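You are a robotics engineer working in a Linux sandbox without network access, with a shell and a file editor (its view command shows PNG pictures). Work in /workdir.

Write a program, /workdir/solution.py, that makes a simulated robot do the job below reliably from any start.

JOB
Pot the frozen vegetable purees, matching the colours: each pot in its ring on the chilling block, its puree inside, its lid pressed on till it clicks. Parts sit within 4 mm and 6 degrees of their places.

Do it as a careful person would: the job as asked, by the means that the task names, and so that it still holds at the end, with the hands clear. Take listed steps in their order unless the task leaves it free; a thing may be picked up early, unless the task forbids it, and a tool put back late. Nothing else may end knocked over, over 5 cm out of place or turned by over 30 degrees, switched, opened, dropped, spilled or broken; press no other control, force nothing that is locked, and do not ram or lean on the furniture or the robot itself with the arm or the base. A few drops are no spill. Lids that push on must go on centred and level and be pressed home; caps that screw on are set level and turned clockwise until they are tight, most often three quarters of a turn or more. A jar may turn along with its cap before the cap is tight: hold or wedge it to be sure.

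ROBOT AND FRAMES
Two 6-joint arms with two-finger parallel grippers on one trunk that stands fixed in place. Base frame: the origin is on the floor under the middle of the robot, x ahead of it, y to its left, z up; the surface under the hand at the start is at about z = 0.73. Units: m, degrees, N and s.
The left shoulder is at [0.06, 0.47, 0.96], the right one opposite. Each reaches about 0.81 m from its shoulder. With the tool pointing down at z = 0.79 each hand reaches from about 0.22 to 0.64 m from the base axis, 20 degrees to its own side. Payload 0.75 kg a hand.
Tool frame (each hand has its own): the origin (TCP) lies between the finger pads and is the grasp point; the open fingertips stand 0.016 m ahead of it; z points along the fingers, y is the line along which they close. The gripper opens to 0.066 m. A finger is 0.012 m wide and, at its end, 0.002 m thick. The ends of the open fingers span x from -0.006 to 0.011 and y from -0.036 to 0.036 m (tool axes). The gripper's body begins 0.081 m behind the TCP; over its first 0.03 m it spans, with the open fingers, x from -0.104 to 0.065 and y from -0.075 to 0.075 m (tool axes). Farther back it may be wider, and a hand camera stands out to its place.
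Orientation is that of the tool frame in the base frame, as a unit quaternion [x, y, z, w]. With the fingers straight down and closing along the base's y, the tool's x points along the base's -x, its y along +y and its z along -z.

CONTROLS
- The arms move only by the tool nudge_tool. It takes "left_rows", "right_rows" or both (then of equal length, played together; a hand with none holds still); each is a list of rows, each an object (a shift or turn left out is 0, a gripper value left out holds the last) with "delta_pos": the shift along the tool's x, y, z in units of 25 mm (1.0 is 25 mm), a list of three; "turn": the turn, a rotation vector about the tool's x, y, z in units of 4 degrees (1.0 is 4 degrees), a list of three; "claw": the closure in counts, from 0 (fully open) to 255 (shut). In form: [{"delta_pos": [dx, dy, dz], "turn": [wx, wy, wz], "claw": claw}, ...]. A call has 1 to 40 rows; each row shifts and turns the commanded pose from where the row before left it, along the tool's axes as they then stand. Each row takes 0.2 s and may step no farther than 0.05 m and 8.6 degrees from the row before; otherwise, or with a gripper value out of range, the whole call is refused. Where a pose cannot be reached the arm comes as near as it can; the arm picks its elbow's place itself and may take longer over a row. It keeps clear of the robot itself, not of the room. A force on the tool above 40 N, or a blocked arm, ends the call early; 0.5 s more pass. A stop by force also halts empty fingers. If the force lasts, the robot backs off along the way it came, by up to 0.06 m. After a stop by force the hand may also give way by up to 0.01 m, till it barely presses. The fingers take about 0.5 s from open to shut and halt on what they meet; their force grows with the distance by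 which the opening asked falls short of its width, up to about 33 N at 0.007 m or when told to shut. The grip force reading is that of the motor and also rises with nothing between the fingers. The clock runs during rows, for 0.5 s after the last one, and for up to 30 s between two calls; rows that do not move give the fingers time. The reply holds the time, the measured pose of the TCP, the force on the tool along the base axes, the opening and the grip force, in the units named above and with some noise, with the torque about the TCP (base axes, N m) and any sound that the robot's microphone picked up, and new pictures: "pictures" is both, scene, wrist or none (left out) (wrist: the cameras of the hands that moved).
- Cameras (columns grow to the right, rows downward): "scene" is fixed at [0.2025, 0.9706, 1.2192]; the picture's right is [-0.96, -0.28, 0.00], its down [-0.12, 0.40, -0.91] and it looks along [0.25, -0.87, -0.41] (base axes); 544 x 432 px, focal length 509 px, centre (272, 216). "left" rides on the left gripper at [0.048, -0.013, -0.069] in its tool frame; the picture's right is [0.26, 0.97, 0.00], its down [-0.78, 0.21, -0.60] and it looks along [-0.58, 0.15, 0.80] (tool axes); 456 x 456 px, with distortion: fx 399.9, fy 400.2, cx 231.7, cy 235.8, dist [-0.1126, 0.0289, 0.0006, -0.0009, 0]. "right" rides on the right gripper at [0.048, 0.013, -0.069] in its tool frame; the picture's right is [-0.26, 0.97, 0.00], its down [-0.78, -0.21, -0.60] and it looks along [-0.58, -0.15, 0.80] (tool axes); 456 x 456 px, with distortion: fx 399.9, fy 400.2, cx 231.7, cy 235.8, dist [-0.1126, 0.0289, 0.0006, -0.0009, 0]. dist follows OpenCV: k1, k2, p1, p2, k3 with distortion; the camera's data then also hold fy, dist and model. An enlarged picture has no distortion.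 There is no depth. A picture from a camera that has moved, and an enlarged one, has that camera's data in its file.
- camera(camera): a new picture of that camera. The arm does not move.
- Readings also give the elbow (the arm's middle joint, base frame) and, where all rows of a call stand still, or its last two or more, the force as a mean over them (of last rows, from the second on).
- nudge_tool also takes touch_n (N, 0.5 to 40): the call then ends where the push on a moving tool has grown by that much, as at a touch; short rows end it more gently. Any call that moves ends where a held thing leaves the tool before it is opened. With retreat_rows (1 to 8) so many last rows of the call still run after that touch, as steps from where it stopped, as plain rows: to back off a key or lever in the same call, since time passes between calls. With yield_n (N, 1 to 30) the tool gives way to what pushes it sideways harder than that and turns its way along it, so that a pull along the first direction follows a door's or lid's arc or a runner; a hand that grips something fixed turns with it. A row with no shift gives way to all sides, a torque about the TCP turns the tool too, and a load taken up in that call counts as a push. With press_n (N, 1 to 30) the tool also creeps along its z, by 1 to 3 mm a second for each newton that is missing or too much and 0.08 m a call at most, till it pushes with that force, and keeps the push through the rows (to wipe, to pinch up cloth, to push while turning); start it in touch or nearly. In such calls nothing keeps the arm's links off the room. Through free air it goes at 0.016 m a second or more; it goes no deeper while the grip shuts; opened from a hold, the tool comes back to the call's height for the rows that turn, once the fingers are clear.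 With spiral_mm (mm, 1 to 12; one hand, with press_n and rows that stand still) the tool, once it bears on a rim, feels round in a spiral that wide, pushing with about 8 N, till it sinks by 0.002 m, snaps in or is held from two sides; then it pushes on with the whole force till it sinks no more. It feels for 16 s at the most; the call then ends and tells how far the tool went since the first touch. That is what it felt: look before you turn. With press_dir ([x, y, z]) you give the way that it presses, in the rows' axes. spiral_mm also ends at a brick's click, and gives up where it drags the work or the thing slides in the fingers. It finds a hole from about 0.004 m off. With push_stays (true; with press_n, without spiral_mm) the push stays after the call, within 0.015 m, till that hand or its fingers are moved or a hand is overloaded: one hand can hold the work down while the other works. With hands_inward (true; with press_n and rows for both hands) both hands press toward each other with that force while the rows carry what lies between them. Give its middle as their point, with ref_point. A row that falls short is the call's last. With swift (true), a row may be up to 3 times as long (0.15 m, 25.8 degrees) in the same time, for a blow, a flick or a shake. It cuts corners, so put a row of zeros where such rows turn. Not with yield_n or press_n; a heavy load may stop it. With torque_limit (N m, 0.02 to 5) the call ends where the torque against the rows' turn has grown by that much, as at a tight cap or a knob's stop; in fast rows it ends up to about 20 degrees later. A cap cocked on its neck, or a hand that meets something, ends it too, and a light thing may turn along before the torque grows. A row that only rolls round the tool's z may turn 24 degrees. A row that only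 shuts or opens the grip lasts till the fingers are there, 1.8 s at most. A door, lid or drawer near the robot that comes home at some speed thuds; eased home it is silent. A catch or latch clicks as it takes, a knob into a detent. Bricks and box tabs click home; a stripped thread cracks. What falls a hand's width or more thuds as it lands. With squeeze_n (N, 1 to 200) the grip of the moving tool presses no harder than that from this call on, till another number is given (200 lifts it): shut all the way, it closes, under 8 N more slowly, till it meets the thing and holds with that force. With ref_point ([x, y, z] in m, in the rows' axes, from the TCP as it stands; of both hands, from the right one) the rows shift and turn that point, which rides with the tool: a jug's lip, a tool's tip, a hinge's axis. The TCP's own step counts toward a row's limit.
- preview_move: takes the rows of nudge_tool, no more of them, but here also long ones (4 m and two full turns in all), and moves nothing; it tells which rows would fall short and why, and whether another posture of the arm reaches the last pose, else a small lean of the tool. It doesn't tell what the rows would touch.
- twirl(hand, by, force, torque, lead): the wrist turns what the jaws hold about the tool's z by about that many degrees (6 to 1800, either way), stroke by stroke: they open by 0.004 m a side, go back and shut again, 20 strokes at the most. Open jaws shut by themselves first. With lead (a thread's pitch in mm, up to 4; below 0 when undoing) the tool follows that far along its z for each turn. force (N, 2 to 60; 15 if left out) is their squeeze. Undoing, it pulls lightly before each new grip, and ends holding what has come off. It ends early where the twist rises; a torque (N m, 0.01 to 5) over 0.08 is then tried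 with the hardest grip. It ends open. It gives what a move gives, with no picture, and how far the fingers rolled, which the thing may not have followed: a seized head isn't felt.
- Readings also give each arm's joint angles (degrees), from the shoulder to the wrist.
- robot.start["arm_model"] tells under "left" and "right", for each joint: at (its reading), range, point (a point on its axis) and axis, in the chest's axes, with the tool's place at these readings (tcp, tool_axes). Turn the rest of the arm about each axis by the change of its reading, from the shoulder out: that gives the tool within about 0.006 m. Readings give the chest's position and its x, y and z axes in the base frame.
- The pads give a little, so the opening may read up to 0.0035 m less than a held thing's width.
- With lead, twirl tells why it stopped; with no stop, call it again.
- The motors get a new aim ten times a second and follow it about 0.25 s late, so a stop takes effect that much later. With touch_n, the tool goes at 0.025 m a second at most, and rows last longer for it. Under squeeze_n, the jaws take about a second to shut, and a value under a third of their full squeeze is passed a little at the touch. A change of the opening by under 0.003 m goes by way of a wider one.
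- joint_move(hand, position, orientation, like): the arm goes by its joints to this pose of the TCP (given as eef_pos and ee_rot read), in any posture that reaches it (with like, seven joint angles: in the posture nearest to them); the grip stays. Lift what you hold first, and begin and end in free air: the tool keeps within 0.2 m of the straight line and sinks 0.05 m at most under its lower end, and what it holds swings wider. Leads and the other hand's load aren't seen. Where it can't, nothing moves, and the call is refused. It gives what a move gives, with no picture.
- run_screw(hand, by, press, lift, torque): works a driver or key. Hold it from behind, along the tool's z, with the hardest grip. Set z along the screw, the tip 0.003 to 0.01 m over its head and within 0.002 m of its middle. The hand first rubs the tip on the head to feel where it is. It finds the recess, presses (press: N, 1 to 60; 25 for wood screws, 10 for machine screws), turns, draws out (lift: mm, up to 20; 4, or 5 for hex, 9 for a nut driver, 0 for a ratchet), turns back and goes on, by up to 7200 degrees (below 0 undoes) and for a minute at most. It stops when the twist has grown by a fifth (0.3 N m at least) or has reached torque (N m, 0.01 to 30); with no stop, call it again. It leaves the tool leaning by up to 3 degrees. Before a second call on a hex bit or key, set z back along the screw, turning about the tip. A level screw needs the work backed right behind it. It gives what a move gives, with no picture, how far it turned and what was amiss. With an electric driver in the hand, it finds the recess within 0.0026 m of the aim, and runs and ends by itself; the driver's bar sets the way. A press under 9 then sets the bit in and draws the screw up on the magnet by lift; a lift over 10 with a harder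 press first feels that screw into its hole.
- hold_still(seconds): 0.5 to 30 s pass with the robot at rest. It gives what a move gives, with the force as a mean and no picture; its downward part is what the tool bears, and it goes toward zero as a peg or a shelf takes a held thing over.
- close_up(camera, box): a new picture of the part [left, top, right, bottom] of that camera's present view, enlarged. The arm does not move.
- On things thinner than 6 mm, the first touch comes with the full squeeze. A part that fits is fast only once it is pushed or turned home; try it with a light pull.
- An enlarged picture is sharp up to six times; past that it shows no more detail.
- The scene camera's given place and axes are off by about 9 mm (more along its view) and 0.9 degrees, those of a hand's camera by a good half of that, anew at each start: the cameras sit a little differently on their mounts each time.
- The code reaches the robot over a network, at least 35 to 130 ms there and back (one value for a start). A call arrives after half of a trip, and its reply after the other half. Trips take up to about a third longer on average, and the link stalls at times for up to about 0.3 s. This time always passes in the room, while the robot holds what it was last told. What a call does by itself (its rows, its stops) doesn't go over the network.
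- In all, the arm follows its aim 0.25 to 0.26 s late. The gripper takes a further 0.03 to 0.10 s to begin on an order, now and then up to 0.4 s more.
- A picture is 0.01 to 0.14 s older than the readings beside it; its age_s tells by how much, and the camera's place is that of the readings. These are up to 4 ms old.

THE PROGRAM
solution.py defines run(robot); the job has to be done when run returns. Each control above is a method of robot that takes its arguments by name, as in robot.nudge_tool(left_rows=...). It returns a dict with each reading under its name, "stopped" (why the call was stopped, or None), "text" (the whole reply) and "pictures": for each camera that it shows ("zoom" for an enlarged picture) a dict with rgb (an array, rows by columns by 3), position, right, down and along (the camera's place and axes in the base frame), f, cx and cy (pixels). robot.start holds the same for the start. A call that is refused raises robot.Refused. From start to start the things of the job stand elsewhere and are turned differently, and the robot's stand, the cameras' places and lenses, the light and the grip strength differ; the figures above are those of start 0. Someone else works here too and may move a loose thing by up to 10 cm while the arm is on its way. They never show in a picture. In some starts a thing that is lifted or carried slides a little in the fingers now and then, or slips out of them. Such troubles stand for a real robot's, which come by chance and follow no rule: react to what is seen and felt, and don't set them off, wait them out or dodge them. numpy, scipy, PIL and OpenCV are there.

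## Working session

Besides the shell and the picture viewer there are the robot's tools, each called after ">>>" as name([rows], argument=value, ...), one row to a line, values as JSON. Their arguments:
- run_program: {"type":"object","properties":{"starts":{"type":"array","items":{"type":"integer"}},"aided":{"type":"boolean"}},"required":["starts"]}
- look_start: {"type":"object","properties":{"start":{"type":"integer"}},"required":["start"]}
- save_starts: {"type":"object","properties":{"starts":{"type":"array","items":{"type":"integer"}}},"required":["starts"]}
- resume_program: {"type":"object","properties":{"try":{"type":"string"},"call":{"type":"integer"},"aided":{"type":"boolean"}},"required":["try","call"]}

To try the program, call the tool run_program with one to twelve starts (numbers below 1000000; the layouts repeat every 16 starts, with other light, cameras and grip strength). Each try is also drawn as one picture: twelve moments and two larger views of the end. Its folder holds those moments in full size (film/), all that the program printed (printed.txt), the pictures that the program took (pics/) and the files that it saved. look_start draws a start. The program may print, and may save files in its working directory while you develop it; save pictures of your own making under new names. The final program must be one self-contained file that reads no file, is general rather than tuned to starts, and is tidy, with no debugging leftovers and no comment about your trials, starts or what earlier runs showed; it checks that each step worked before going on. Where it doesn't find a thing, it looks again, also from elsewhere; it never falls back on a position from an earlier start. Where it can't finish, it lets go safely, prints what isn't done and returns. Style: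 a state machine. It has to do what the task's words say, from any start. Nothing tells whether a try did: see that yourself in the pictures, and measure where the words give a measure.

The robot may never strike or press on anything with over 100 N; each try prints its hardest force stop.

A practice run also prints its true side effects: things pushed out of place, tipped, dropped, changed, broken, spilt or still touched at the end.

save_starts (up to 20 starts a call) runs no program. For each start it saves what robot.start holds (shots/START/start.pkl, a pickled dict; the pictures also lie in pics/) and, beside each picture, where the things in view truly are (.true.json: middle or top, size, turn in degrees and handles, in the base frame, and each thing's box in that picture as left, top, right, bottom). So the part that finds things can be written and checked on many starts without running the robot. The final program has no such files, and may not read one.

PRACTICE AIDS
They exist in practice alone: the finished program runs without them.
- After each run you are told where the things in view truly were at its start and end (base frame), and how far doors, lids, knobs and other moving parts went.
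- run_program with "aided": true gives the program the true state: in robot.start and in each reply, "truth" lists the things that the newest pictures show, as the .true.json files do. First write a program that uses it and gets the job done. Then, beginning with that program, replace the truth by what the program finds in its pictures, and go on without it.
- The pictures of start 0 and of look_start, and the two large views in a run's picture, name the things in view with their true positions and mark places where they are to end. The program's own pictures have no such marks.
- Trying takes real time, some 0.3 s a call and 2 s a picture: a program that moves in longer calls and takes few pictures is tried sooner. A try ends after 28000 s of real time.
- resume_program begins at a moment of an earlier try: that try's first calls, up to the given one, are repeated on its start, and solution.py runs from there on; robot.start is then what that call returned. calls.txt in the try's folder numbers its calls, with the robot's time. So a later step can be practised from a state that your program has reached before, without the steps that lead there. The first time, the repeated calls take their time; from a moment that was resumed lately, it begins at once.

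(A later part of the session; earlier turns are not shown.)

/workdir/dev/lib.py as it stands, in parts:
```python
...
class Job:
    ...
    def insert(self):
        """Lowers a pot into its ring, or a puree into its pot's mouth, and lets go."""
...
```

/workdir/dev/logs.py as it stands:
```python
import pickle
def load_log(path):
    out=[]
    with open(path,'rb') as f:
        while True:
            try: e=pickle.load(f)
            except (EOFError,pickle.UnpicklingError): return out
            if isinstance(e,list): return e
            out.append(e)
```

```bash
cd /workdir && python3 dev/r_trials.py 020 "t['k'] in ('8 inch','5 inch') and not t['ok']" | tail -n +7 | cut -c1-130
```

```text
36 624 ora 5 inch e61 lean 31 turn -8 ok False piv 6  
    start   [-2.9  0.1  7.4] [-3.6 -4.9 36.0  4.0  0.0] [ 0.0  0.0] [-1.6  1.4  2.6]
    down    [-2.4 -0.3  1.3] [-2.1 -6.4 30.0  2.0  0.0] [ 0.0  0.0] [-5.8  4.4  4.8]
    down    [-1.1 -0.3  0.6] [-1.4 -5.7 30.0  1.0  0.0] [ 0.0  0.0] [-6.6  6.0  6.2]
    in      [ 2.2  0.1  0.7] [ 1.4 -5.7 30.0  1.0  0.0] [ 0.0  0.0] [ 0.4 -0.4  5.5]
    in      [ 2.3  0.2  0.5] [ 1.4 -5.7 30.0  0.0  0.0] [ 0.0  0.0] [-2.3  1.5  7.2]
    in      [ 2.6 -0.0  0.5] [ 1.4 -5.7 30.0  0.0  0.0] [ 0.0  0.0] [-2.9  3.1  8.0]
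    in      [ 2.8  0.2  0.4] [ 2.1 -6.4 30.0  0.0  0.0] [ 0.0  0.0] [-2.1  2.0  9.1]
    in      [ 3.1  0.1  0.4] [ 2.8 -5.7 30.0  0.0  0.0] [ 0.0  0.0] [-2.2  1.5 10.9]
    in      [ 3.1  0.1  0.3] [ 2.8 -5.7 30.0  0.0  0.0] [ 0.0  0.0] [-1.6  0.7 12.0]
    up      [-1.8  0.4 34.2] [-2.1 -4.9 63.0  1.0  0.0] [ 0.0  0.0] [-0.4  1.0  0.3]
36 762 whi 5 inch e44 lean 34 turn 12 ok False piv 0  
    start   [-3.1 -0.1  7.7] [ nan  nan  nan  nan  0.0] [ 0.0  0.0] [-3.2 -3.5  1.8]
    down    [-0.2  0.0  4.6] [ nan  nan  nan  nan  0.0] [ 0.0  0.0] [-4.0 -4.0  4.0]
    down    [-0.2 -0.4  4.4] [ nan  nan  nan  nan  0.0] [ 0.0  0.0] [-6.1 -5.1  6.2]
    down    [ 0.0 -0.4  4.6] [ nan  nan  nan  nan  0.0] [ 0.0  0.0] [-1.5 -0.8  8.8]
    in      [ 3.2 -1.5  4.5] [ nan  nan  nan  nan  0.0] [ 0.0  0.0] [-4.3 -3.8  9.0]
    in      [ 3.3 -1.4  4.6] [ nan  nan  nan  nan  0.0] [ 0.0  0.0] [-3.8 -4.3  9.6]
    in      [ 3.2 -1.5  4.6] [ nan  nan  nan  nan  0.0] [ 0.0  0.0] [ 1.8  0.2 10.9]
    in      [ 2.9 -1.3  4.6] [ nan  nan  nan  nan  0.0] [ 0.0  0.0] [10.1  5.8 10.1]
    in      [ 2.9 -1.4  4.6] [ nan  nan  nan  nan  0.0] [ 0.0  0.0] [ 7.4  4.5 10.3]
    in      [ 2.0 -1.2  4.5] [ nan  nan  nan  nan  0.0] [ 0.0  0.0] [ 0.8 -0.5 10.5]
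    up      [-0.5  2.0 37.3] [ nan  nan  nan  nan  0.0] [ 0.0  0.0] [-1.1  0.1  1.4]
36 780 whi 5 inch e52 lean 34 turn 16 ok False piv 6  
    start   [-2.2 -0.3  7.2] [ nan  nan  nan  nan  0.0] [ 0.0  0.0] [ 3.0  2.6  3.8]
    down    [-1.6 -0.8  7.3] [ nan  nan  nan  nan  0.0] [ 0.0  0.0] [-3.3 -3.0  6.5]
    down    [-0.1 -0.9  6.9] [ nan  nan  nan  nan  0.0] [ 0.0  0.0] [-3.0 -2.8  7.9]
    down    [ 0.0 -0.8  6.4] [ nan  nan  nan  nan  0.0] [ 0.0  0.0] [-5.3 -5.2 10.4]
    in      [ 2.9  0.5  6.4] [ nan  nan  nan  nan  0.0] [ 0.0  0.0] [-2.0 -2.0 11.0]
    in      [ 3.6  0.8  6.1] [ nan  nan  nan  nan  0.0] [ 0.0  0.0] [-5.4 -3.9 12.6]
    in      [ 3.7  0.7  6.1] [ nan  nan  nan  nan  0.0] [ 0.0  0.0] [-7.1 -4.9 13.5]
    in      [ 3.9  0.9  6.1] [ nan  nan  nan  nan  0.0] [ 0.0  0.0] [-0.6  1.0 13.1]
    in      [ 3.5  0.8  6.0] [ nan  nan  nan  nan  0.0] [ 0.0  0.0] [-3.9 -2.3 14.0]
    in      [ 3.6  0.9  5.9] [ nan  nan  nan  nan  0.0] [ 0.0  0.0] [ 3.1  4.2 15.2]
    up      [ 0.1 -3.1 39.0] [ nan  nan  nan  nan  0.0] [ 0.0  0.0] [ 1.7  1.7  1.7]
36 853 whi 8 inch e62 lean 46 turn 22 ok False piv 8  
    start   [-3.7 -0.9  5.3] [ nan  nan  nan  nan  0.0] [ 0.0  0.0] [ 0.9 -0.6  1.3]
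    down    [-2.6 -1.4  4.9] [ nan  nan  nan  nan  0.0] [ 0.0  0.0] [-5.2 -4.5  6.9]
    down    [-2.0 -1.9  4.7] [ nan  nan  nan  nan  0.0] [ 0.0  0.0] [-6.9 -6.1 10.0]
    down    [-0.9 -1.9  5.0] [ nan  nan  nan  nan  0.0] [ 0.0  0.0] [-4.6 -5.5 11.3]
    in      [ 1.3 -3.0  4.7] [ nan  nan  nan  nan  0.0] [ 0.0  0.0] [-7.0 -5.8 10.0]
    in      [ 2.3 -3.2  4.6] [ nan  nan  nan  nan  0.0] [ 0.0  0.0] [-6.2 -6.6 11.0]
    in      [ 2.2 -3.3  4.6] [ nan  nan  nan  nan  0.0] [ 0.0  0.0] [-4.8 -3.7 10.7]
    in      [ 1.9 -3.1  4.4] [ nan  nan  nan  nan  0.0] [ 0.0  0.0] [-4.4 -2.8 11.7]
    in      [ 1.8 -3.2  4.5] [ nan  nan  nan  nan  0.0] [ 0.0  0.0] [-2.2 -2.1 12.2]
    in      [ 1.6 -3.2  4.2] [ nan  nan  nan  nan  0.0] [ 0.0  0.0] [-4.3 -3.8 13.9]
    up      [-2.7  0.7 31.6] [ nan  nan  nan  nan  0.0] [ 0.0  0.0] [ 1.5  0.2 -0.2]
37 521 gre 5 inch e44 lean 34 turn 22 ok False piv 0  
    start   [-3.1  0.9  5.4] [-4.0  1.3 38.0  6.0  0.0] [ 0.0  0.0] [-2.7 -1.8  2.2]
    down    [-2.1  0.3  0.4] [-2.7  0.9 33.0  6.0  0.0] [ 0.0  0.0] [-1.9 -0.7  2.0]
    in      [ 1.9 -1.8  0.8] [ 0.0 -2.2 33.0  7.0  0.0] [ 0.0  0.0] [ 1.4  0.9  2.3]
    in      [ 2.2 -0.9  0.2] [ 0.5 -0.9 33.0  7.0  1.0] [ 0.0  0.0] [-3.3 -3.1  4.7]
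    in      [ 2.5 -0.3  0.2] [ 0.0  0.0 32.0  7.0  2.0] [ 0.0  0.0] [-7.0 -6.9  5.4]
    in      [ 2.6 -0.6 -0.0] [ 0.5 -0.9 32.0  7.0  2.0] [ 0.0  0.0] [-4.1 -2.4  7.8]
    in      [ 2.4 -0.4 -0.2] [ 0.5 -0.9 32.0  7.0  2.0] [ 0.0  0.0] [-4.1 -2.8  9.0]
    in      [ 2.5 -0.5 -0.2] [ 0.5 -0.9 32.0  7.0  2.0] [ 0.0  0.0] [-2.8 -2.6  8.7]
    up      [-3.7  0.9 27.1] [-4.5 -0.0 60.0  6.0  0.0] [ 0.0  0.0] [-6.4 -4.5  0.5]
37 846 yel 5 inch e75 lean 20 turn -12 ok False piv 7  
    start   [-1.9 -0.1  8.1] [ nan  nan  nan  nan  0.0] [ 0.0  0.0] [ 2.0  0.0  1.9]
    down    [-1.4  0.3  1.1] [ nan  nan  nan  nan  0.0] [ 0.0  0.0] [-0.8  0.4  4.9]
    down    [-0.8  0.8  0.9] [ nan  nan  nan  nan  0.0] [ 0.0  0.0] [ 1.0 -1.0  4.5]
    in      [-0.0  0.8  0.6] [ nan  nan  nan  nan  1.0] [ 0.0  0.0] [-6.5  5.7  9.2]
    in      [ 2.3  2.4 -0.4] [ nan  nan  nan  nan  2.0] [ 0.0  0.0] [-3.3  3.3  8.4]
    in      [ 2.4  2.6 -0.6] [ nan  nan  nan  nan  2.0] [ 0.0  0.0] [-5.6  5.2 10.6]
    in      [ 2.3  2.5 -0.7] [ nan  nan  nan  nan  2.0] [ 0.0  0.0] [-3.5  5.0 11.2]
    in      [ 2.4  2.9 -0.8] [ nan  nan  nan  nan  2.0] [ 0.0  0.0] [-5.3  5.8 13.5]
    in      [ 2.8  3.0 -1.0] [ nan  nan  nan  nan  2.0] [ 0.0  0.0] [-3.3  5.5 15.1]
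    up      [ 0.5 -5.4 31.9] [ nan  nan  nan  nan  0.0] [ 0.0  0.0] [ 2.0 -2.2  0.3]
40 708 whi 8 inch e59 lean 30 turn 53 ok False piv 5  
    start   [-3.7 -0.6  8.9] [ nan  nan  nan  nan  0.0] [ 0.0  0.0] [ 1.4  0.6  1.6]
    down    [-3.8 -1.2  2.8] [ nan  nan  nan  nan  0.0] [ 0.0  0.0] [ 0.9  0.4  3.4]
    down    [-3.3 -1.6  2.7] [ nan  nan  nan  nan  0.0] [ 0.0  0.0] [-2.5 -3.6  4.2]
    down    [-2.6 -2.3  2.7] [ nan  nan  nan  nan  0.0] [ 0.0  0.0] [-0.7 -2.2  7.4]
    in      [-1.7 -2.4  2.5] [ nan  nan  nan  nan  0.0] [ 0.0  0.0] [-5.9 -6.4 10.6]
    in      [-0.8 -3.0  2.2] [ nan  nan  nan  nan  0.0] [ 0.0  0.0] [ 0.2 -3.0  9.4]
    in      [ 0.2 -2.7  1.5] [ nan  nan  nan  nan  1.0] [ 0.0  0.0] [-3.9 -4.6 12.8]
    in      [ 1.6 -3.1  1.4] [ nan  nan  nan  nan  1.0] [ 0.0  0.0] [-4.6 -6.1 14.1]
    in      [ 2.0 -2.0  1.1] [ nan  nan  nan  nan  3.0] [ 0.0  0.0] [-0.6 -2.1 11.9]
    in      [ 2.3 -1.7  1.0] [ nan  nan  nan  nan  3.0] [ 0.0  0.0] [-3.0 -2.9 15.0]
    up      [ 1.0  0.5 35.4] [ nan  nan  nan  nan  0.0] [ 0.0  0.0] [-0.4 -0.6 -0.1]
40 743 whi 8 inch e56 lean 38 turn 53 ok False piv 1  
    start   [-3.2 -0.1  8.4] [ nan  nan  nan  nan  0.0] [ 0.0  0.0] [ 0.1  0.1  1.8]
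    down    [-2.7 -1.0  0.4] [ nan  nan  nan  nan  0.0] [ 0.0  0.0] [ 1.7 -0.9  1.8]
    in      [-1.7 -1.1 -0.6] [ nan  nan  nan  nan  0.0] [ 0.0  0.0] [-2.9 -2.5  4.2]
    in      [-0.7 -1.8 -0.9] [ nan  nan  nan  nan  0.0] [ 0.0  0.0] [-4.9 -7.3  8.3]
    in      [-0.3 -2.1 -0.8] [ nan  nan  nan  nan  0.0] [ 0.0  0.0] [-3.9 -6.0  8.8]
    in      [ 0.3 -2.3 -0.8] [ nan  nan  nan  nan  0.0] [ 0.0  0.0] [-0.7 -3.3 10.0]
    in      [ 0.9 -2.2 -1.1] [ nan  nan  nan  nan  0.0] [ 0.0  0.0] [-0.2 -3.5 10.9]
    in      [ 1.3 -1.8 -1.3] [ nan  nan  nan  nan  1.0] [ 0.0  0.0] [-1.6 -4.7 11.4]
    up      [ 3.6  2.4 33.7] [ nan  nan  nan  nan  0.0] [ 0.0  0.0] [ 2.9  1.3  0.4]
43 387 red 5 inch e49 lean 28 turn 32 ok False piv 5  
    start   [-2.3 -0.7  3.6] [-2.9 -1.3 34.0 11.0  0.0] [ 0.0  0.0] [-0.8 -1.2  0.3]
    down    [-1.1 -1.9  3.3] [-1.8 -2.2 34.0 12.0  0.0] [ 0.0  0.0] [ 0.6  0.0  1.9]
    down    [-1.3 -0.6  1.2] [-2.8 -2.3 31.0  7.0  3.0] [ 0.0  0.0] [-6.5 -7.4  4.5]
    down    [-1.4 -1.0  1.2] [-2.8 -2.3 31.0  7.0  2.0] [ 0.0  0.0] [-3.7 -3.1  4.6]
    in      [ 0.4 -1.4 -0.2] [-0.7 -3.1 30.0  2.0  1.0] [ 0.0  0.0] [-1.3 -2.8  5.8]
    in      [ 2.3 -2.1 -0.3] [-0.7 -3.1 30.0  2.0  1.0] [ 0.0  0.0] [-3.3 -4.1  6.5]
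    in      [ 2.8 -1.9 -0.6] [ 0.2 -2.0 30.0  1.0  1.0] [ 0.0  0.0] [-0.3 -2.3  7.3]
    in      [ 2.9 -1.5 -0.8] [ 0.3 -3.0 30.0  1.0  1.0] [ 0.0  0.0] [-2.4 -4.6  9.3]
    in      [ 3.0 -2.2 -2.0] [ 0.3 -3.0 29.0  0.0  0.0] [ 0.0  0.0] [ 1.3  0.0 10.5]
    in      [ 3.1 -2.3 -2.3] [ 0.3 -3.0 29.0  1.0  0.0] [ 0.0  0.0] [ 2.9  2.5 10.0]
    up      [-1.1 -0.5 29.7] [-1.8 -2.2 61.0  1.0  0.0] [ 0.0  0.0] [ 2.1  3.1  0.9]
43 778 yel 8 inch e81 lean 33 turn 83 ok False piv 6  
    start   [-3.9 -0.8  9.0] [-5.6 -14.2 39.0  4.0  0.0] [ 0.0  0.0] [ 1.1  1.0  2.3]
    down    [-3.8  0.3  0.3] [-5.4 -12.8 31.0  4.0  0.0] [ 0.0  0.0] [-1.4 -3.4  2.5]
    in      [-3.8 -0.9 -1.1] [-5.6 -14.2 29.0  3.0  0.0] [ 0.0  0.0] [-1.1 -4.3  6.7]
    in      [-2.8 -2.7 -1.6] [-5.0 -15.0 29.0  3.0  0.0] [ 0.0  0.0] [-1.0 -3.8  8.9]
    in      [-1.9 -3.6 -1.4] [-4.4 -15.8 29.0  2.0  0.0] [ 0.0  0.0] [-2.1 -5.2 10.6]
    in      [-0.3 -3.1 -1.8] [-3.8 -16.6 29.0  3.0  0.0] [ 0.0  0.0] [ 1.0 -3.0 11.5]
    in      [ 0.3 -3.1 -1.8] [-3.6 -15.2 29.0  3.0  0.0] [ 0.0  0.0] [-0.6 -2.5 14.1]
    in      [ 0.8 -2.7 -1.8] [-3.6 -15.2 29.0  3.0  0.0] [ 0.0  0.0] [ 0.2 -1.4 13.5]
    up      [ 1.5  3.0 30.6] [-2.2 -10.4 61.0  4.0  0.0] [ 0.0  0.0] [-0.8 -0.1  0.2]
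44 600 ora 5 inch e56 lean 31 turn -43 ok False piv 0  
    start   [-2.7  0.8  8.2] [ 0.3 -3.1 38.0  4.0  0.0] [ 0.0  0.0] [ 1.5  0.6  2.0]
    down    [-2.6  0.2  1.5] [-0.7 -2.9 31.0  4.0  0.0] [ 0.0  0.0] [-3.9  2.1  3.2]
    down    [-1.9  0.6  1.0] [ 0.3 -3.1 31.0  3.0  0.0] [ 0.0  0.0] [-3.6  2.3  4.1]
    down    [-1.4  0.8  0.6] [ 0.5 -2.2 30.0  2.0  0.0] [ 0.0  0.0] [-2.8  1.6  4.9]
    in      [ 0.2  2.6  0.0] [ 1.7 -1.4 30.0  0.0  1.0] [ 0.0  0.0] [-1.6  0.9  5.0]
    in      [ 1.2  3.3 -0.3] [ 1.7 -1.4 29.0  1.0  1.0] [ 0.0  0.0] [-7.2  3.6  6.8]
    in      [ 1.7  2.8 -0.4] [ 1.7 -1.4 29.0  1.0  1.0] [ 0.0  0.0] [ 1.5  0.9  7.9]
    in      [ 1.6  2.7 -0.6] [ 1.7 -1.4 29.0  1.0  1.0] [ 0.0  0.0] [-4.3  3.4  9.8]
    in      [ 2.0  2.4 -0.6] [ 1.7 -1.4 29.0  1.0  1.0] [ 0.0  0.0] [-5.7  3.7 11.1]
    in      [ 2.5  2.5 -0.6] [ 1.7 -1.4 29.0  1.0  1.0] [ 0.0  0.0] [ 2.8  0.8 13.2]
    up      [ 0.4 -2.7 28.9] [ 1.3 -3.4 58.0  3.0  0.0] [ 0.0  0.0] [ 0.2 -0.4  0.4]
44 620 ora 8 inch e50 lean 32 turn -53 ok False piv 1  
    start   [-3.3 -0.6  9.7] [-0.2 -4.0 40.0  2.0  0.0] [ 0.0  0.0] [ 2.7 -2.2 -2.5]
    down    [-2.2  5.1 10.2] [ 1.1  1.9 41.0  2.0  0.0] [ 0.0  0.0] [ 4.3 -1.1  0.2]
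    down    [-3.1  1.0 -0.4] [-0.1 -2.0 30.0  2.0  0.0] [ 0.0  0.0] [-4.1  2.9  2.7]
    in      [-1.7  2.8 -1.3] [ 0.9 -2.1 29.0  1.0  0.0] [ 0.0  0.0] [-8.0  4.9  5.7]
    in      [-1.4  3.1 -1.4] [ 0.9 -2.1 29.0  0.0  0.0] [ 0.0  0.0] [-7.0  4.5  6.0]
    in      [-0.6  4.0 -1.5] [ 1.9 -2.1 29.0  1.0  1.0] [ 0.0  0.0] [-1.2  3.6  7.0]
    in      [-0.6  3.9 -1.7] [ 1.9 -2.1 29.0  1.0  1.0] [ 0.0  0.0] [-6.1  4.2  9.1]
    in      [-0.5  4.0 -1.7] [ 1.9 -2.1 29.0  1.0  1.0] [ 0.0  0.0] [-1.4  3.1  9.0]
    in      [-0.1  4.5 -1.9] [ 1.9 -2.1 29.0  1.0  1.0] [ 0.0  0.0] [ 3.5  2.8 10.9]
    up      [ 4.6 -4.3 30.5] [ 6.5 -9.4 61.0  2.0  0.0] [ 0.0  0.0] [-3.0  1.8  0.6]
44 765 whi 5 inch e69 lean 34 turn 22 ok False piv 0  
    start   [-2.2 -0.6  8.3] [ nan  nan  nan  nan  0.0] [ 0.0  0.0] [ 0.2  0.3  2.2]
    down    [-1.5 -0.1  2.2] [ nan  nan  nan  nan  1.0] [ 0.0  0.0] [-4.0 -3.5  6.2]
    down    [-1.5  0.7  2.2] [ nan  nan  nan  nan  2.0] [ 0.0  0.0] [-4.5 -4.3  6.3]
    down    [-0.3  0.6  2.1] [ nan  nan  nan  nan  2.0] [ 0.0  0.0] [-6.5 -4.2  7.4]
    in      [ 2.6 -0.4  2.0] [ nan  nan  nan  nan  2.0] [ 0.0  0.0] [-3.9 -2.7  8.2]
    in      [ 2.9 -0.5  1.9] [ nan  nan  nan  nan  2.0] [ 0.0  0.0] [-5.7 -4.0  9.2]
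    in      [ 3.4 -0.9  1.7] [ nan  nan  nan  nan  2.0] [ 0.0  0.0] [-4.6 -4.4 10.4]
    in      [ 4.2 -0.4  1.7] [ nan  nan  nan  nan  3.0] [ 0.0  0.0] [-0.9  1.9  9.9]
    in      [ 4.0 -0.3  1.3] [ nan  nan  nan  nan  3.0] [ 0.0  0.0] [ 2.1  2.7 10.7]
    in      [ 3.0  0.3  0.4] [ nan  nan  nan  nan  4.0] [ 0.0  0.0] [-2.2  0.4 11.7]
    up      [-2.0 -0.8 32.0] [ nan  nan  nan  nan  0.0] [ 0.0  0.0] [ 1.1  1.0  0.3]
44 791 whi 5 inch e68 lean 34 turn 22 ok False piv 0  
    start   [-3.1  0.5  4.9] [ nan  nan  nan  nan  0.0] [ 0.0  0.0] [-1.7 -1.8  1.6]
    down    [-1.4 -0.0  1.3] [ nan  nan  nan  nan  1.0] [ 0.0  0.0] [-2.2 -1.8  4.7]
    down    [-1.2  0.3  1.1] [ nan  nan  nan  nan  1.0] [ 0.0  0.0] [-3.8 -3.7  5.7]
    down    [-0.9  0.3  0.9] [ nan  nan  nan  nan  1.0] [ 0.0  0.0] [-3.7 -2.6  6.8]
    in      [ 1.1  0.1  1.3] [ nan  nan  nan  nan  2.0] [ 0.0  0.0] [-4.1 -5.3  8.8]
    in      [ 2.5  0.3  1.4] [ nan  nan  nan  nan  3.0] [ 0.0  0.0] [-6.4 -6.7  9.9]
    in      [ 3.8  1.2  1.0] [ nan  nan  nan  nan  4.0] [ 0.0  0.0] [-6.0 -3.3  9.6]
    in      [ 3.8  0.6  0.9] [ nan  nan  nan  nan  4.0] [ 0.0  0.0] [-3.0 -3.3 10.2]
    in      [ 4.0  1.3  0.7] [ nan  nan  nan  nan  5.0] [ 0.0  0.0] [-3.9 -3.0 11.3]
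    in      [ 3.7  1.8  0.3] [ nan  nan  nan  nan  5.0] [ 0.0  0.0] [-6.3 -1.7 12.2]
    up      [-1.2 -0.5 30.8] [ nan  nan  nan  nan  0.0] [ 0.0  0.0] [ 1.1  1.0 -0.3]
44 806 whi 8 inch e69 lean 35 turn 33 ok False piv 0  
    start   [-3.9 -0.5  7.3] [ nan  nan  nan  nan  0.0] [ 0.0  0.0] [-0.6 -0.7  2.0]
    down    [-3.9 -0.3  0.8] [ nan  nan  nan  nan  0.0] [ 0.0  0.0] [-4.2 -3.2  4.6]
    in      [ 1.3 -0.6  1.3] [ nan  nan  nan  nan  2.0] [ 0.0  0.0] [-1.9 -2.5  6.2]
    in      [ 2.3 -0.9  1.1] [ nan  nan  nan  nan  2.0] [ 0.0  0.0] [-2.7 -3.4  8.1]
    in      [ 2.2 -1.1  0.8] [ nan  nan  nan  nan  1.0] [ 0.0  0.0] [-5.2 -3.9  8.4]
    in      [ 2.1 -1.1  0.7] [ nan  nan  nan  nan  2.0] [ 0.0  0.0] [-5.6 -3.9  9.7]
    in      [ 2.6  0.1  0.3] [ nan  nan  nan  nan  3.0] [ 0.0  0.0] [-4.2 -2.0 10.1]
    in      [ 3.4  0.5  0.1] [ nan  nan  nan  nan  4.0] [ 0.0  0.0] [-4.7 -3.4 13.1]
    up      [-0.6  2.5 30.9] [ nan  nan  nan  nan  0.0] [ 0.0  0.0] [ 1.8  2.1  0.3]
47 624 pur 5 inch e80 lean 15 turn 43 ok False piv 4  
    start   [-2.4  0.7  5.0] [ nan  nan  nan  nan  0.0] [ 0.0  0.0] [-0.2  0.3  2.6]
    down    [-1.5 -0.8  1.2] [ nan  nan  nan  nan  0.0] [ 0.0  0.0] [ 0.0 -1.0  2.4]
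    down    [-1.6 -0.9  0.9] [ nan  nan  nan  nan  0.0] [ 0.0  0.0] [-1.4 -1.6  5.3]
    in      [ 0.2 -1.9  0.7] [ nan  nan  nan  nan  1.0] [ 0.0  0.0] [-1.2 -3.1  9.3]
    in      [ 0.7 -2.3  0.7] [ nan  nan  nan  nan  1.0] [ 0.0  0.0] [-2.1 -4.9 10.5]
    in      [ 1.5 -2.1  0.2] [ nan  nan  nan  nan  1.0] [ 0.0  0.0] [-3.4 -6.7 13.1]
    in      [ 2.0 -1.7 -0.2] [ nan  nan  nan  nan  2.0] [ 0.0  0.0] [-3.1 -6.2 14.4]
    in      [ 2.2 -1.7 -0.5] [ nan  nan  nan  nan  2.0] [ 0.0  0.0] [-3.1 -6.8 16.6]
    in      [ 2.7 -0.7 -0.6] [ nan  nan  nan  nan  3.0] [ 0.0  0.0] [-2.3 -6.2 17.8]
    up      [ 1.4  3.9 34.4] [ nan  nan  nan  nan  0.0] [ 0.0  0.0] [-0.3 -0.4 -0.5]
```

```bash
cd /workdir && cat > dev/r_block.py <<'EOF'
from replay import *
for run in sys.argv[1:]:
    log=load_log(f'/workdir/runs/{run}/log.pkl');last=None;print('==',run)
    for i,(n,k,r) in enumerate(log):
        if isinstance(r,str): continue
        T={t['name']:t for t in r.get('truth',[])};b=T.get('chilling block')
        if b:
            p=np.r_[np.array(b['centre'][:2])*1000,b['yaw']]
            if last is not None and np.abs(p-last).max()>1.5: print(i,n,'press' if 'press_n' in k else '',k.get('press_n',''),p-last,end=' | ')
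            last=p
    print()
EOF
python3 dev/r_block.py 020_start{36,38,40,43,44,47}; grep -n '' runs/020_start36/notes.txt | awk -F'[][]' '$2>=600 && $2<=725' | cut -c1-150
```

```text
== 020_start36
543 nudge_tool press 16 [5. 3. 0.] | 
== 020_start38
504 nudge_tool press 16 [ 2.  3. -1.] | 505 nudge_tool   [1. 2. 0.] | 691 nudge_tool press 26 [5. 5. 2.] | 695 nudge_tool   [-2. -3. -1.] | 696 nudge_tool   [-1. -2.  0.] | 
== 020_start40
497 nudge_tool press 16 [2. 2. 0.] | 
== 020_start43
707 nudge_tool press 26 [-1. -2. -1.] | 715 nudge_tool   [ -6. -10.  -1.] | 
== 020_start44
538 nudge_tool press 16 [3. 3. 1.] | 
== 020_start47
699 nudge_tool   [-7. -5.  1.] | 
297:[601]   hold [-0.012 -0.014  0.089] 0.41 0.91
298:[603]   hold [ 0.022 -0.017 -0.082] 0.21 0.92
299:[604]   steps 1
300:[611]   hold [-0.244 -0.003 -0.154] 5.55 0.88
301:[613]   hold [ 0.006 -0.006 -0.026] 0.08 0.87
302:[615]   hold [ 0.015 -0.006 -0.068] 0.17 0.89
303:[616]   steps 1
304:[627]   hold [-0.22   0.005 -0.095] 5.51 0.88
305:[629]   hold [-0.04   0.024  0.004] 0.26 0.91
306:[631]   hold [ 0.075  0.002 -0.22 ] 0.30 0.87
307:[634]   steps 3
308:[638]   hold [-0.15   0.007 -0.179] 8.69 0.90
309:[640]   hold [-0.01   0.013  0.016] 0.03 0.87
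310:[640]   block 0.07 0.32 0.79
311:[640] !!! orange lid, aim: the block is not where it was
312:[644]   hold [ 0.069 -0.008 -0.2  ] 0.43 0.83
313:[644]   block 0.08 0.38 0.80
314:[644] !!! orange lid, aim: the block is not where it was
315:[654]   block 0.30 0.59 0.08
316:[658] !!! orange lid, find_block: the block does not show
317:[668]   block 0.40 0.60 0.14
318:[672] !!! orange lid, find_block: the block does not show
319:[683]   block 0.35 0.32 0.09
320:[687] !!! orange lid, find_block: the block does not show
321:[697]   block 0.37 0.26 0.14
322:[699]   block 0.18 0.79 0.10
323:[701]   hold [-0.679  0.048  0.51 ] 0.33 0.89
324:[701]   block 0.10 0.50 0.32
325:[701] !!! orange lid, aim: the block is not where it was
326:[721] !!! blocked orange lid [0.525 0.072 0.75 ] [-0. -0. -1.]
327:[723] !!! blocked purple lid [ 0.506 -0.094  0.749] [-0. -0. -1.]
```

```bash
cd /workdir && cat > /tmp/a.py <<'EOF'
import sys;sys.argv=['x','020'];sys.path.insert(0,'/workdir/dev')
from r_trials import *
for share in (0,.5,1):
    print('share',share)
    for t in T:
        if t.get('share',-1)==share:
            S=t['steps'];i=[k for k,s in enumerate(S) if s[0]=='push16'][0];p=[s for s in S if s[0].startswith('push')]
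            tu=np.radians(t['turn']);rad=lambda v:np.array([np.cos(tu)*v[0]-np.sin(tu)*v[1],np.sin(tu)*v[0]+np.cos(tu)*v[1],*v[2:]])
            e=[s for s in S if s[0]=='ease'][0]
            print(t['run'],t['n'],'%-8s e%3.0f l%2.0f t%3.0f'%(t['k'],t['elbow'],t['lean'],t['turn']),len(p),'before',rad(S[i-1][1]),'after',rad(p[-1][1]),'f',rad(p[-1][3]),'blk',rad(np.array(p[-1][2][5:])-S[i-1][2][5:]),'ease',rad(e[1]),'end blk',rad(np.array(S[-1][2][5:])-S[0][2][5:]),'tilt',p[-1][2][4])
EOF
python3 /tmp/a.py
```

```text
share 0
36 542 8 sweep  e 44 l25 t  8 1 before [ 1.8 -1.6 -8.4] after [10.4 -1.4 -12.1] f [-9.6 -8.6 16.9] blk [ 5.8 -1.0] ease [10.5 -1.5 -11.9] end blk [ 5.8 -1.0] tilt 3
37 534 8 inch   e 42 l34 t 32 1 before [-0.2 -0.0 -10.9] after [ 8.8 -0.4 -18.6] f [-4.8 -14.5 16.1] blk [ 0.0  0.0] ease [ 9.6  0.0 -18.4] end blk [ 0.0  0.0] tilt 2
37 746 6 both   e 59 l25 t 16 1 before [ 0.8  0.9 -9.5] after [ 6.2  1.5 -12.5] f [-8.2 -16.0 15.6] blk [ 2.1  0.7] ease [ 6.4  1.7 -12.2] end blk [ 2.1  0.7] tilt 2
37 873 8 inch   e 84 l26 t-12 1 before [-1.2  1.2 -7.0] after [ 3.6  3.1 -12.8] f [-6.6 10.9 16.3] blk [ 0.0  0.0] ease [ 4.2  3.2 -12.4] end blk [ 0.0  0.0] tilt 2
38 503 5 sweep  e 56 l23 t-16 1 before [ 3.6  1.6 -11.8] after [ 9.1  0.9 -13.5] f [-13.6 -9.1 16.2] blk [ 3.6  0.4] ease [10.5  1.1 -13.3] end blk [ 5.8  0.9] tilt 1
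38 689 8 inch   e 52 l36 t 53 2 before [ 0.6  0.1 -8.5] after [16.2  3.1 -14.6] f [ 1.2 -19.0 27.1] blk [ 7.8  0.1] ease [17.6  3.7 -14.3] end blk [ 2.3 -1.9] tilt 1
39 841 6 both   e 47 l 8 t 16 1 before [ 1.9  3.6 -9.3] after [ 6.4  2.5 -11.7] f [-3.8 -11.1 17.6] blk [ 0.0  0.0] ease [ 6.6  2.5 -11.6] end blk [ 0.0  0.0] tilt 2
39 923 8 sweep  e 83 l31 t-53 1 before [-0.7  1.4 -8.1] after [ 3.2  0.3 -14.7] f [ 2.0 13.1 17.9] blk [ 0.0  0.0] ease [ 3.2  0.1 -14.5] end blk [ 0.0  0.0] tilt 1
40 569 5 inch   e 83 l 8 t 52 1 before [ 2.4  0.5 -6.7] after [ 4.8  3.8 -14.0] f [ 1.9 -2.6 17.5] blk [ 0.0  0.0] ease [ 5.0  3.9 -13.7] end blk [ 0.0  0.0] tilt 1
40 757 5 inch   e 58 l39 t 53 1 before [-0.8 -0.5 -11.9] after [ 3.2  0.4 -14.0] f [ 2.3 -14.0 16.7] blk [ 0.0  0.0] ease [ 3.2  0.5 -13.9] end blk [ 0.0  0.0] tilt 0
41 462 8 sweep  e 57 l27 t  8 1 before [ 2.3 -0.7 -8.3] after [ 8.8  0.3 -11.7] f [-11.9 -9.1 15.4] blk [ 2.2 -0.3] ease [ 9.0  0.3 -11.4] end blk [ 3.0 -0.9] tilt 2
41 726 5 sweep  e 60 l22 t 43 1 before [-1.8  2.0 -9.0] after [ 2.3  2.3 -12.4] f [-1.1 -12.4 17.1] blk [ 0.6  0.8] ease [ 2.4  2.4 -12.3] end blk [ 0.6  0.8] tilt 2
42 576 8 sweep  e 35 l 7 t-22 1 before [ 2.7  1.2 -10.2] after [ 7.0 -1.3 -13.6] f [-6.1 10.2 16.3] blk [ 0.0  0.0] ease [ 7.5 -1.3 -13.3] end blk [ 0.8  0.6] tilt 2
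42 634 0 inch   e 48 l 3 t 22 1 before [-0.7 -0.7 -4.9] after [ 4.0 -1.3 -12.0] f [-2.6 -4.6 16.9] blk [ 0.0  0.0] ease [ 4.0 -1.2 -11.9] end blk [ 0.0  0.0] tilt 1
44 431 8 sweep  e 55 l21 t 16 1 before [-0.5 -1.5 -7.7] after [ 3.9  0.2 -13.7] f [-9.2 -10.3 14.9] blk [ 0.0  0.0] ease [ 4.1  0.3 -13.5] end blk [ 0.0  0.0] tilt 1
44 537 6 both   e 45 l40 t 33 1 before [ 0.8  1.6 -11.1] after [ 7.3  2.0 -13.5] f [-2.3 -10.6 16.1] blk [ 4.2  0.2] ease [ 7.6  2.2 -13.2] end blk [ 4.2  0.2] tilt 2
45 596 0 inch   e 56 l18 t-82 1 before [-0.6  0.1 -9.1] after [ 0.9 -0.8 -12.5] f [-10.7  5.9 17.0] blk [ 0.6 -0.8] ease [ 1.7 -0.6 -12.4] end blk [ 1.4 -0.3] tilt 0
45 659 8 inch   e 55 l15 t 16 1 before [ 1.5 -1.1 -6.0] after [ 7.2 -1.0 -16.2] f [-4.9 -8.6 14.1] blk [ 0.0  0.0] ease [ 7.3 -1.0 -16.1] end blk [ 0.0  0.0] tilt 1
45 773 0 inch   e 75 l 6 t102 1 before [-0.3  0.1 -6.9] after [ 3.1 -1.1 -13.1] f [ 7.0 -4.0 16.6] blk [-0.0  0.0] ease [ 3.2 -1.1 -13.1] end blk [-0.0  0.0] tilt 0
46 637 8 inch   e 90 l28 t-33 1 before [ 0.8  0.2 -5.9] after [ 4.9 -1.4 -11.8] f [-11.3 -2.4 17.9] blk [ 0.0  0.0] ease [ 5.2 -1.4 -11.6] end blk [ 0.0  0.0] tilt 3
46 693 8 inch   e 62 l20 t 16 1 before [ 0.4  1.0 -5.9] after [ 4.0  0.6 -13.9] f [-6.1 -12.7 16.6] blk [ 1.4 -0.0] ease [ 4.2  0.8 -13.6] end blk [ 2.1 -0.8] tilt 2
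46 775 8 sweep  e 82 l18 t-16 1 before [-0.8  0.9 -7.9] after [ 3.0  1.3 -12.0] f [-6.9 10.6 16.8] blk [ 0.0  0.0] ease [ 3.4  1.0 -11.6] end blk [ 0.0  0.0] tilt 2
47 450 8 sweep  e 74 l17 t 83 1 before [-0.1  2.3 -9.6] after [ 0.3  2.9 -13.2] f [ 7.2 -3.6 18.1] blk [ 0.0  0.0] ease [ 0.4  2.8 -13.1] end blk [ 0.0  0.0] tilt 1
share 0.5
37 461 8 inch   e 59 l21 t 12 1 before [-0.8 -0.4 -7.8] after [ 4.9 -0.5 -12.4] f [-3.9 -4.9 16.8] blk [ 0.0  0.0] ease [ 5.2 -0.3 -12.3] end blk [ 0.0  0.0] tilt 1
37 679 6 both   e 73 l25 t 43 1 before [ 0.6 -0.4 -11.0] after [ 4.9  0.1 -14.4] f [-0.2 -8.8 18.8] blk [ 0.8 -0.7] ease [ 4.9  0.3 -14.3] end blk [ 0.8 -0.7] tilt 1
38 432 8 inch   e 50 l41 t 23 1 before [-0.4  1.0 -8.6] after [ 6.0  2.0 -15.2] f [-3.8 -11.8 18.5] blk [ 1.4  0.0] ease [ 5.8  2.3 -14.9] end blk [ 1.4  0.0] tilt 1
38 861 8 sweep  e 99 l32 t 33 1 before [-0.7 -1.7 -3.7] after [ 3.1  0.2 -12.6] f [ 0.3 -8.7 18.4] blk [ 0.0  0.0] ease [ 2.8  0.4 -12.3] end blk [ 0.0  0.0] tilt 1
39 741 6 both   e 51 l23 t-16 1 before [ 3.1  0.9 -9.3] after [ 8.7  2.7 -12.7] f [-2.7  8.4 17.1] blk [ 2.2 -0.4] ease [ 8.7  2.5 -12.6] end blk [ 2.2 -0.4] tilt 1
40 424 8 inch   e 68 l15 t-103 1 before [ 0.7 -0.5 -9.8] after [ 0.9 -1.3 -13.8] f [ 4.3 -1.3 17.2] blk [ 0.0 -0.0] ease [ 0.9 -1.1 -13.6] end blk [ 0.0 -0.0] tilt 0
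40 496 8 sweep  e 89 l37 t 43 1 before [ 2.5  1.0 -12.3] after [ 6.4  2.5 -14.0] f [ 1.7 -12.7 19.6] blk [ 2.8 -0.4] ease [ 6.6  2.6 -13.8] end blk [ 4.2 -0.5] tilt 1
40 812 8 sweep  e 75 l15 t-16 1 before [-0.3  1.7 -10.5] after [ 4.9  0.0 -14.4] f [-4.9 -3.7 17.8] blk [ 0.0  0.0] ease [ 5.0  0.2 -14.3] end blk [ 0.0  0.0] tilt 1
41 553 5 inch   e 44 l38 t 22 1 before [-0.2  1.1 -6.2] after [ 5.4  1.6 -11.7] f [-7.7  2.7 16.0] blk [ 0.0  0.0] ease [ 5.5  1.6 -11.5] end blk [ 1.4 -0.1] tilt 3
41 640 8 inch   e 58 l25 t -8 1 before [ 1.2 -0.0 -7.8] after [ 5.4  0.1 -12.5] f [-4.9  5.0 17.2] blk [ 0.0  0.0] ease [ 5.4 -0.0 -12.1] end blk [ 0.0  0.0] tilt 1
42 429 6 both   e 42 l11 t 16 1 before [-0.0 -0.4 -6.6] after [ 2.9  0.9 -12.4] f [-1.5 -0.6 17.5] blk [ 0.0  0.0] ease [ 2.8  0.8 -12.4] end blk [ 0.0  0.0] tilt 1
42 698 6 both   e 54 l16 t 16 1 before [ 0.8 -0.3 -10.1] after [ 3.4  0.6 -13.0] f [-3.0 -6.4 17.1] blk [ 0.0  0.0] ease [ 3.6  0.6 -13.0] end blk [ 0.7  0.7] tilt 1
42 761 5 inch   e 54 l34 t  8 1 before [ 0.5 -0.7 -8.9] after [ 6.0 -1.0 -12.4] f [-3.1 -5.6 17.7] blk [ 0.0  0.0] ease [ 6.3 -1.2 -12.4] end blk [ 0.0  0.0] tilt 1
43 410 5 sweep  e 44 l28 t 42 1 before [ 0.5 -1.1 -6.4] after [ 4.4  1.8 -14.9] f [ 0.5 -2.0 17.2] blk [ 0.0  0.0] ease [ 4.1  1.9 -14.9] end blk [ 0.0  0.0] tilt 1
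43 545 5 sweep  e 79 l18 t 16 1 before [ 0.5  0.5 -9.4] after [ 5.1  1.4 -14.1] f [-2.4 -4.0 17.0] blk [ 0.0  0.0] ease [ 5.2  1.5 -14.0] end blk [ 0.0  0.0] tilt 1
44 699 5 sweep  e 65 l19 t 42 1 before [-0.8 -2.5 -6.7] after [ 5.5 -0.1 -11.9] f [ 0.4  0.5 14.9] blk [ 0.0  0.0] ease [ 5.6 -0.1 -11.9] end blk [ 0.0  0.0] tilt 0
46 493 5 inch   e 47 l30 t  8 1 before [-0.0  0.5 -8.8] after [ 5.2  0.1 -12.8] f [-5.2 -7.1 17.2] blk [ 0.0  0.0] ease [ 5.2  0.3 -12.5] end blk [ 0.0  0.0] tilt 4
46 571 6 both   e 63 l25 t -8 1 before [ 0.4  1.4 -9.2] after [ 4.4  0.5 -12.1] f [-7.1  4.1 19.0] blk [ 0.0  0.0] ease [ 4.4  0.3 -11.7] end blk [ 0.0  0.0] tilt 2
47 539 8 sweep  e 72 l17 t 53 1 before [-0.8  1.2 -4.2] after [ 2.3  1.9 -12.8] f [ 2.5 -3.0 18.1] blk [ 0.0  0.0] ease [ 2.5  1.9 -12.5] end blk [ 0.0  0.0] tilt 1
47 635 8 inch   e 91 l19 t 22 1 before [-0.4 -0.3 -7.9] after [ 2.5  0.9 -12.2] f [ 0.9 -10.3 19.2] blk [ 0.0  0.0] ease [ 2.6  1.1 -11.7] end blk [ 0.0  0.0] tilt 2
47 873 8 inch   e 57 l15 t 22 1 before [ 1.1  0.9 -5.4] after [ 4.2  1.9 -13.0] f [-0.8 -4.0 17.3] blk [ 0.0  0.0] ease [ 4.3  2.0 -12.8] end blk [ 0.0  0.0] tilt 1
share 1
36 461 5 inch   e 60 l20 t 16 1 before [-0.0  1.8 -9.6] after [ 2.1  1.1 -13.3] f [ 0.9  2.1 16.3] blk [ 0.0  0.0] ease [ 1.9  1.1 -13.1] end blk [ 0.0  0.0] tilt 0
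37 613 5 sweep  e 41 l21 t-12 1 before [-0.1 -0.8 -9.4] after [ 1.6  0.2 -12.7] f [ 3.9 -2.6 16.1] blk [ 0.0  0.0] ease [ 1.7 -0.0 -12.7] end blk [ 0.0  0.0] tilt 0
38 790 5 inch   e 50 l13 t 53 1 before [ 0.3  0.7 -8.7] after [ 0.4  1.3 -12.7] f [ 0.2  2.5 16.9] blk [ 0.7  0.7] ease [ 0.3  1.4 -12.5] end blk [ 0.7  0.7] tilt 1
39 448 0 inch   e 53 l22 t 32 1 before [-0.7  0.3 -7.1] after [ 1.0  0.8 -12.9] f [ 2.9  0.7 16.8] blk [ 0.0  0.0] ease [ 1.0  0.9 -12.9] end blk [ 0.0  0.0] tilt 0
39 537 8 inch   e 51 l32 t-32 1 before [ 0.2 -0.1 -9.1] after [ 2.3 -0.4 -13.8] f [ 0.6 -0.4 17.7] blk [ 0.0  0.0] ease [ 2.2 -0.7 -13.6] end blk [ 0.0  0.0] tilt 1
39 662 8 inch   e 56 l27 t-53 1 before [ 0.9  0.1 -6.0] after [ 1.9 -1.2 -12.3] f [ 1.7 -0.4 17.3] blk [ 0.0  0.0] ease [ 1.9 -1.4 -12.2] end blk [ 0.0  0.0] tilt 0
40 661 6 both   e 79 l16 t-43 1 before [-0.8 -1.8 -6.0] after [ 0.7 -2.6 -12.7] f [ 1.5  0.6 18.5] blk [ 0.0  0.0] ease [ 0.5 -2.4 -12.4] end blk [ 0.0  0.0] tilt 1
41 791 8 inch   e 56 l24 t 16 1 before [-1.0  1.4 -7.3] after [ 1.7  2.5 -12.3] f [ 2.2  4.6 17.3] blk [ 0.0  0.0] ease [ 1.4  2.6 -12.3] end blk [ 0.0  0.0] tilt 2
41 863 6 both   e 58 l48 t  8 1 before [ 1.1 -0.8 -3.3] after [ 1.0  0.8 -11.6] f [ 1.9  2.2 16.6] blk [ 0.0  0.0] ease [ 0.7  0.8 -11.2] end blk [ 0.0  0.0] tilt 2
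42 493 5 sweep  e 27 l23 t  8 1 before [-1.6 -0.4 -3.9] after [-0.1 -0.4 -12.9] f [ 4.8  5.1 14.9] blk [ 0.0  0.0] ease [-1.2 -0.9 -13.0] end blk [ 0.0  0.0] tilt 0
43 483 8 inch   e 59 l14 t 33 1 before [ 1.4  0.9 -8.0] after [ 2.0  0.6 -13.2] f [-2.0  8.7 15.2] blk [ 0.0  0.0] ease [ 1.9  1.0 -13.0] end blk [ 0.0  0.0] tilt 2
43 617 0 inch   e 55 l21 t 52 1 before [ 1.7 -0.3 -3.9] after [-4.0 -0.4 -21.0] f [-2.0  8.5 16.0] blk [ 0.0  0.0] ease [-4.0 -0.2 -21.1] end blk [ 0.0  0.0] tilt 0
43 705 5 inch   e 59 l29 t 93 2 before [ 0.5 -0.1 -5.1] after [-5.5  1.5 -31.9] f [-10.8 10.0 29.9] blk [-2.2 -0.4] ease [-5.4  1.8 -31.9] end blk [-13.8 -1.6] tilt 5
44 642 8 sweep  e 52 l39 t-53 1 before [-0.2  1.3 -5.1] after [ 1.3 -2.0 -15.0] f [ 1.3 -4.9 17.6] blk [ 0.0  0.0] ease [ 1.0 -2.1 -14.9] end blk [ 0.0  0.0] tilt 0
44 822 0 inch   e 58 l40 t 32 1 before [-0.9 -0.6 -7.8] after [ 0.2  1.7 -12.5] f [ 1.1  0.6 17.2] blk [ 0.0  0.0] ease [-0.0  1.7 -12.2] end blk [ 0.0  0.0] tilt 4
44 880 5 sweep  e 53 l43 t  8 1 before [ 1.0  0.9 -3.1] after [ 1.9  0.4 -15.1] f [ 5.2  4.0 13.9] blk [ 0.0  0.0] ease [ 1.7  0.4 -15.0] end blk [ 0.0  0.0] tilt 1
45 439 5 inch   e 56 l30 t-53 1 before [ 0.4  1.3 -5.3] after [ 1.5 -1.6 -14.7] f [ 0.6 -8.7 14.8] blk [ 0.0  0.0] ease [ 1.2 -1.7 -14.9] end blk [ 0.0  0.0] tilt 3
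45 502 6 both   e 46 l 7 t 22 1 before [ 2.3 -0.5 -10.7] after [ 3.6  1.0 -15.3] f [ 0.5  1.8 16.0] blk [ 0.0  0.0] ease [ 3.5  1.1 -15.2] end blk [ 0.0  0.0] tilt 0
45 713 6 both   e 80 l23 t 43 1 before [-1.3 -0.2 -8.8] after [ 1.7  1.4 -13.7] f [ 0.8  3.9 17.8] blk [ 0.0  0.0] ease [ 1.5  1.6 -13.5] end blk [ 0.0  0.0] tilt 1
46 423 8 inch   e 70 l27 t 12 1 before [ 0.1  0.5 -8.8] after [ 2.2  1.3 -13.6] f [-0.3  1.2 17.6] blk [ 0.0  0.0] ease [ 2.1  1.5 -13.3] end blk [ 0.0  0.0] tilt 0
47 393 8 inch   e 84 l40 t 84 1 before [-0.2  2.7 -7.7] after [-0.6  2.9 -14.0] f [ 2.2  2.6 18.3] blk [ 0.0  0.0] ease [-0.8  3.1 -13.8] end blk [ 0.0  0.0] tilt 1
47 693 0 inch   e 73 l25 t 42 2 before [ 0.4 -0.6 -4.6] after [ 0.8 -2.0 -21.9] f [ 1.3 10.1 26.8] blk [ 0.0  0.0] ease [ 0.8 -2.2 -21.8] end blk [-8.1  3.0] tilt 0
```

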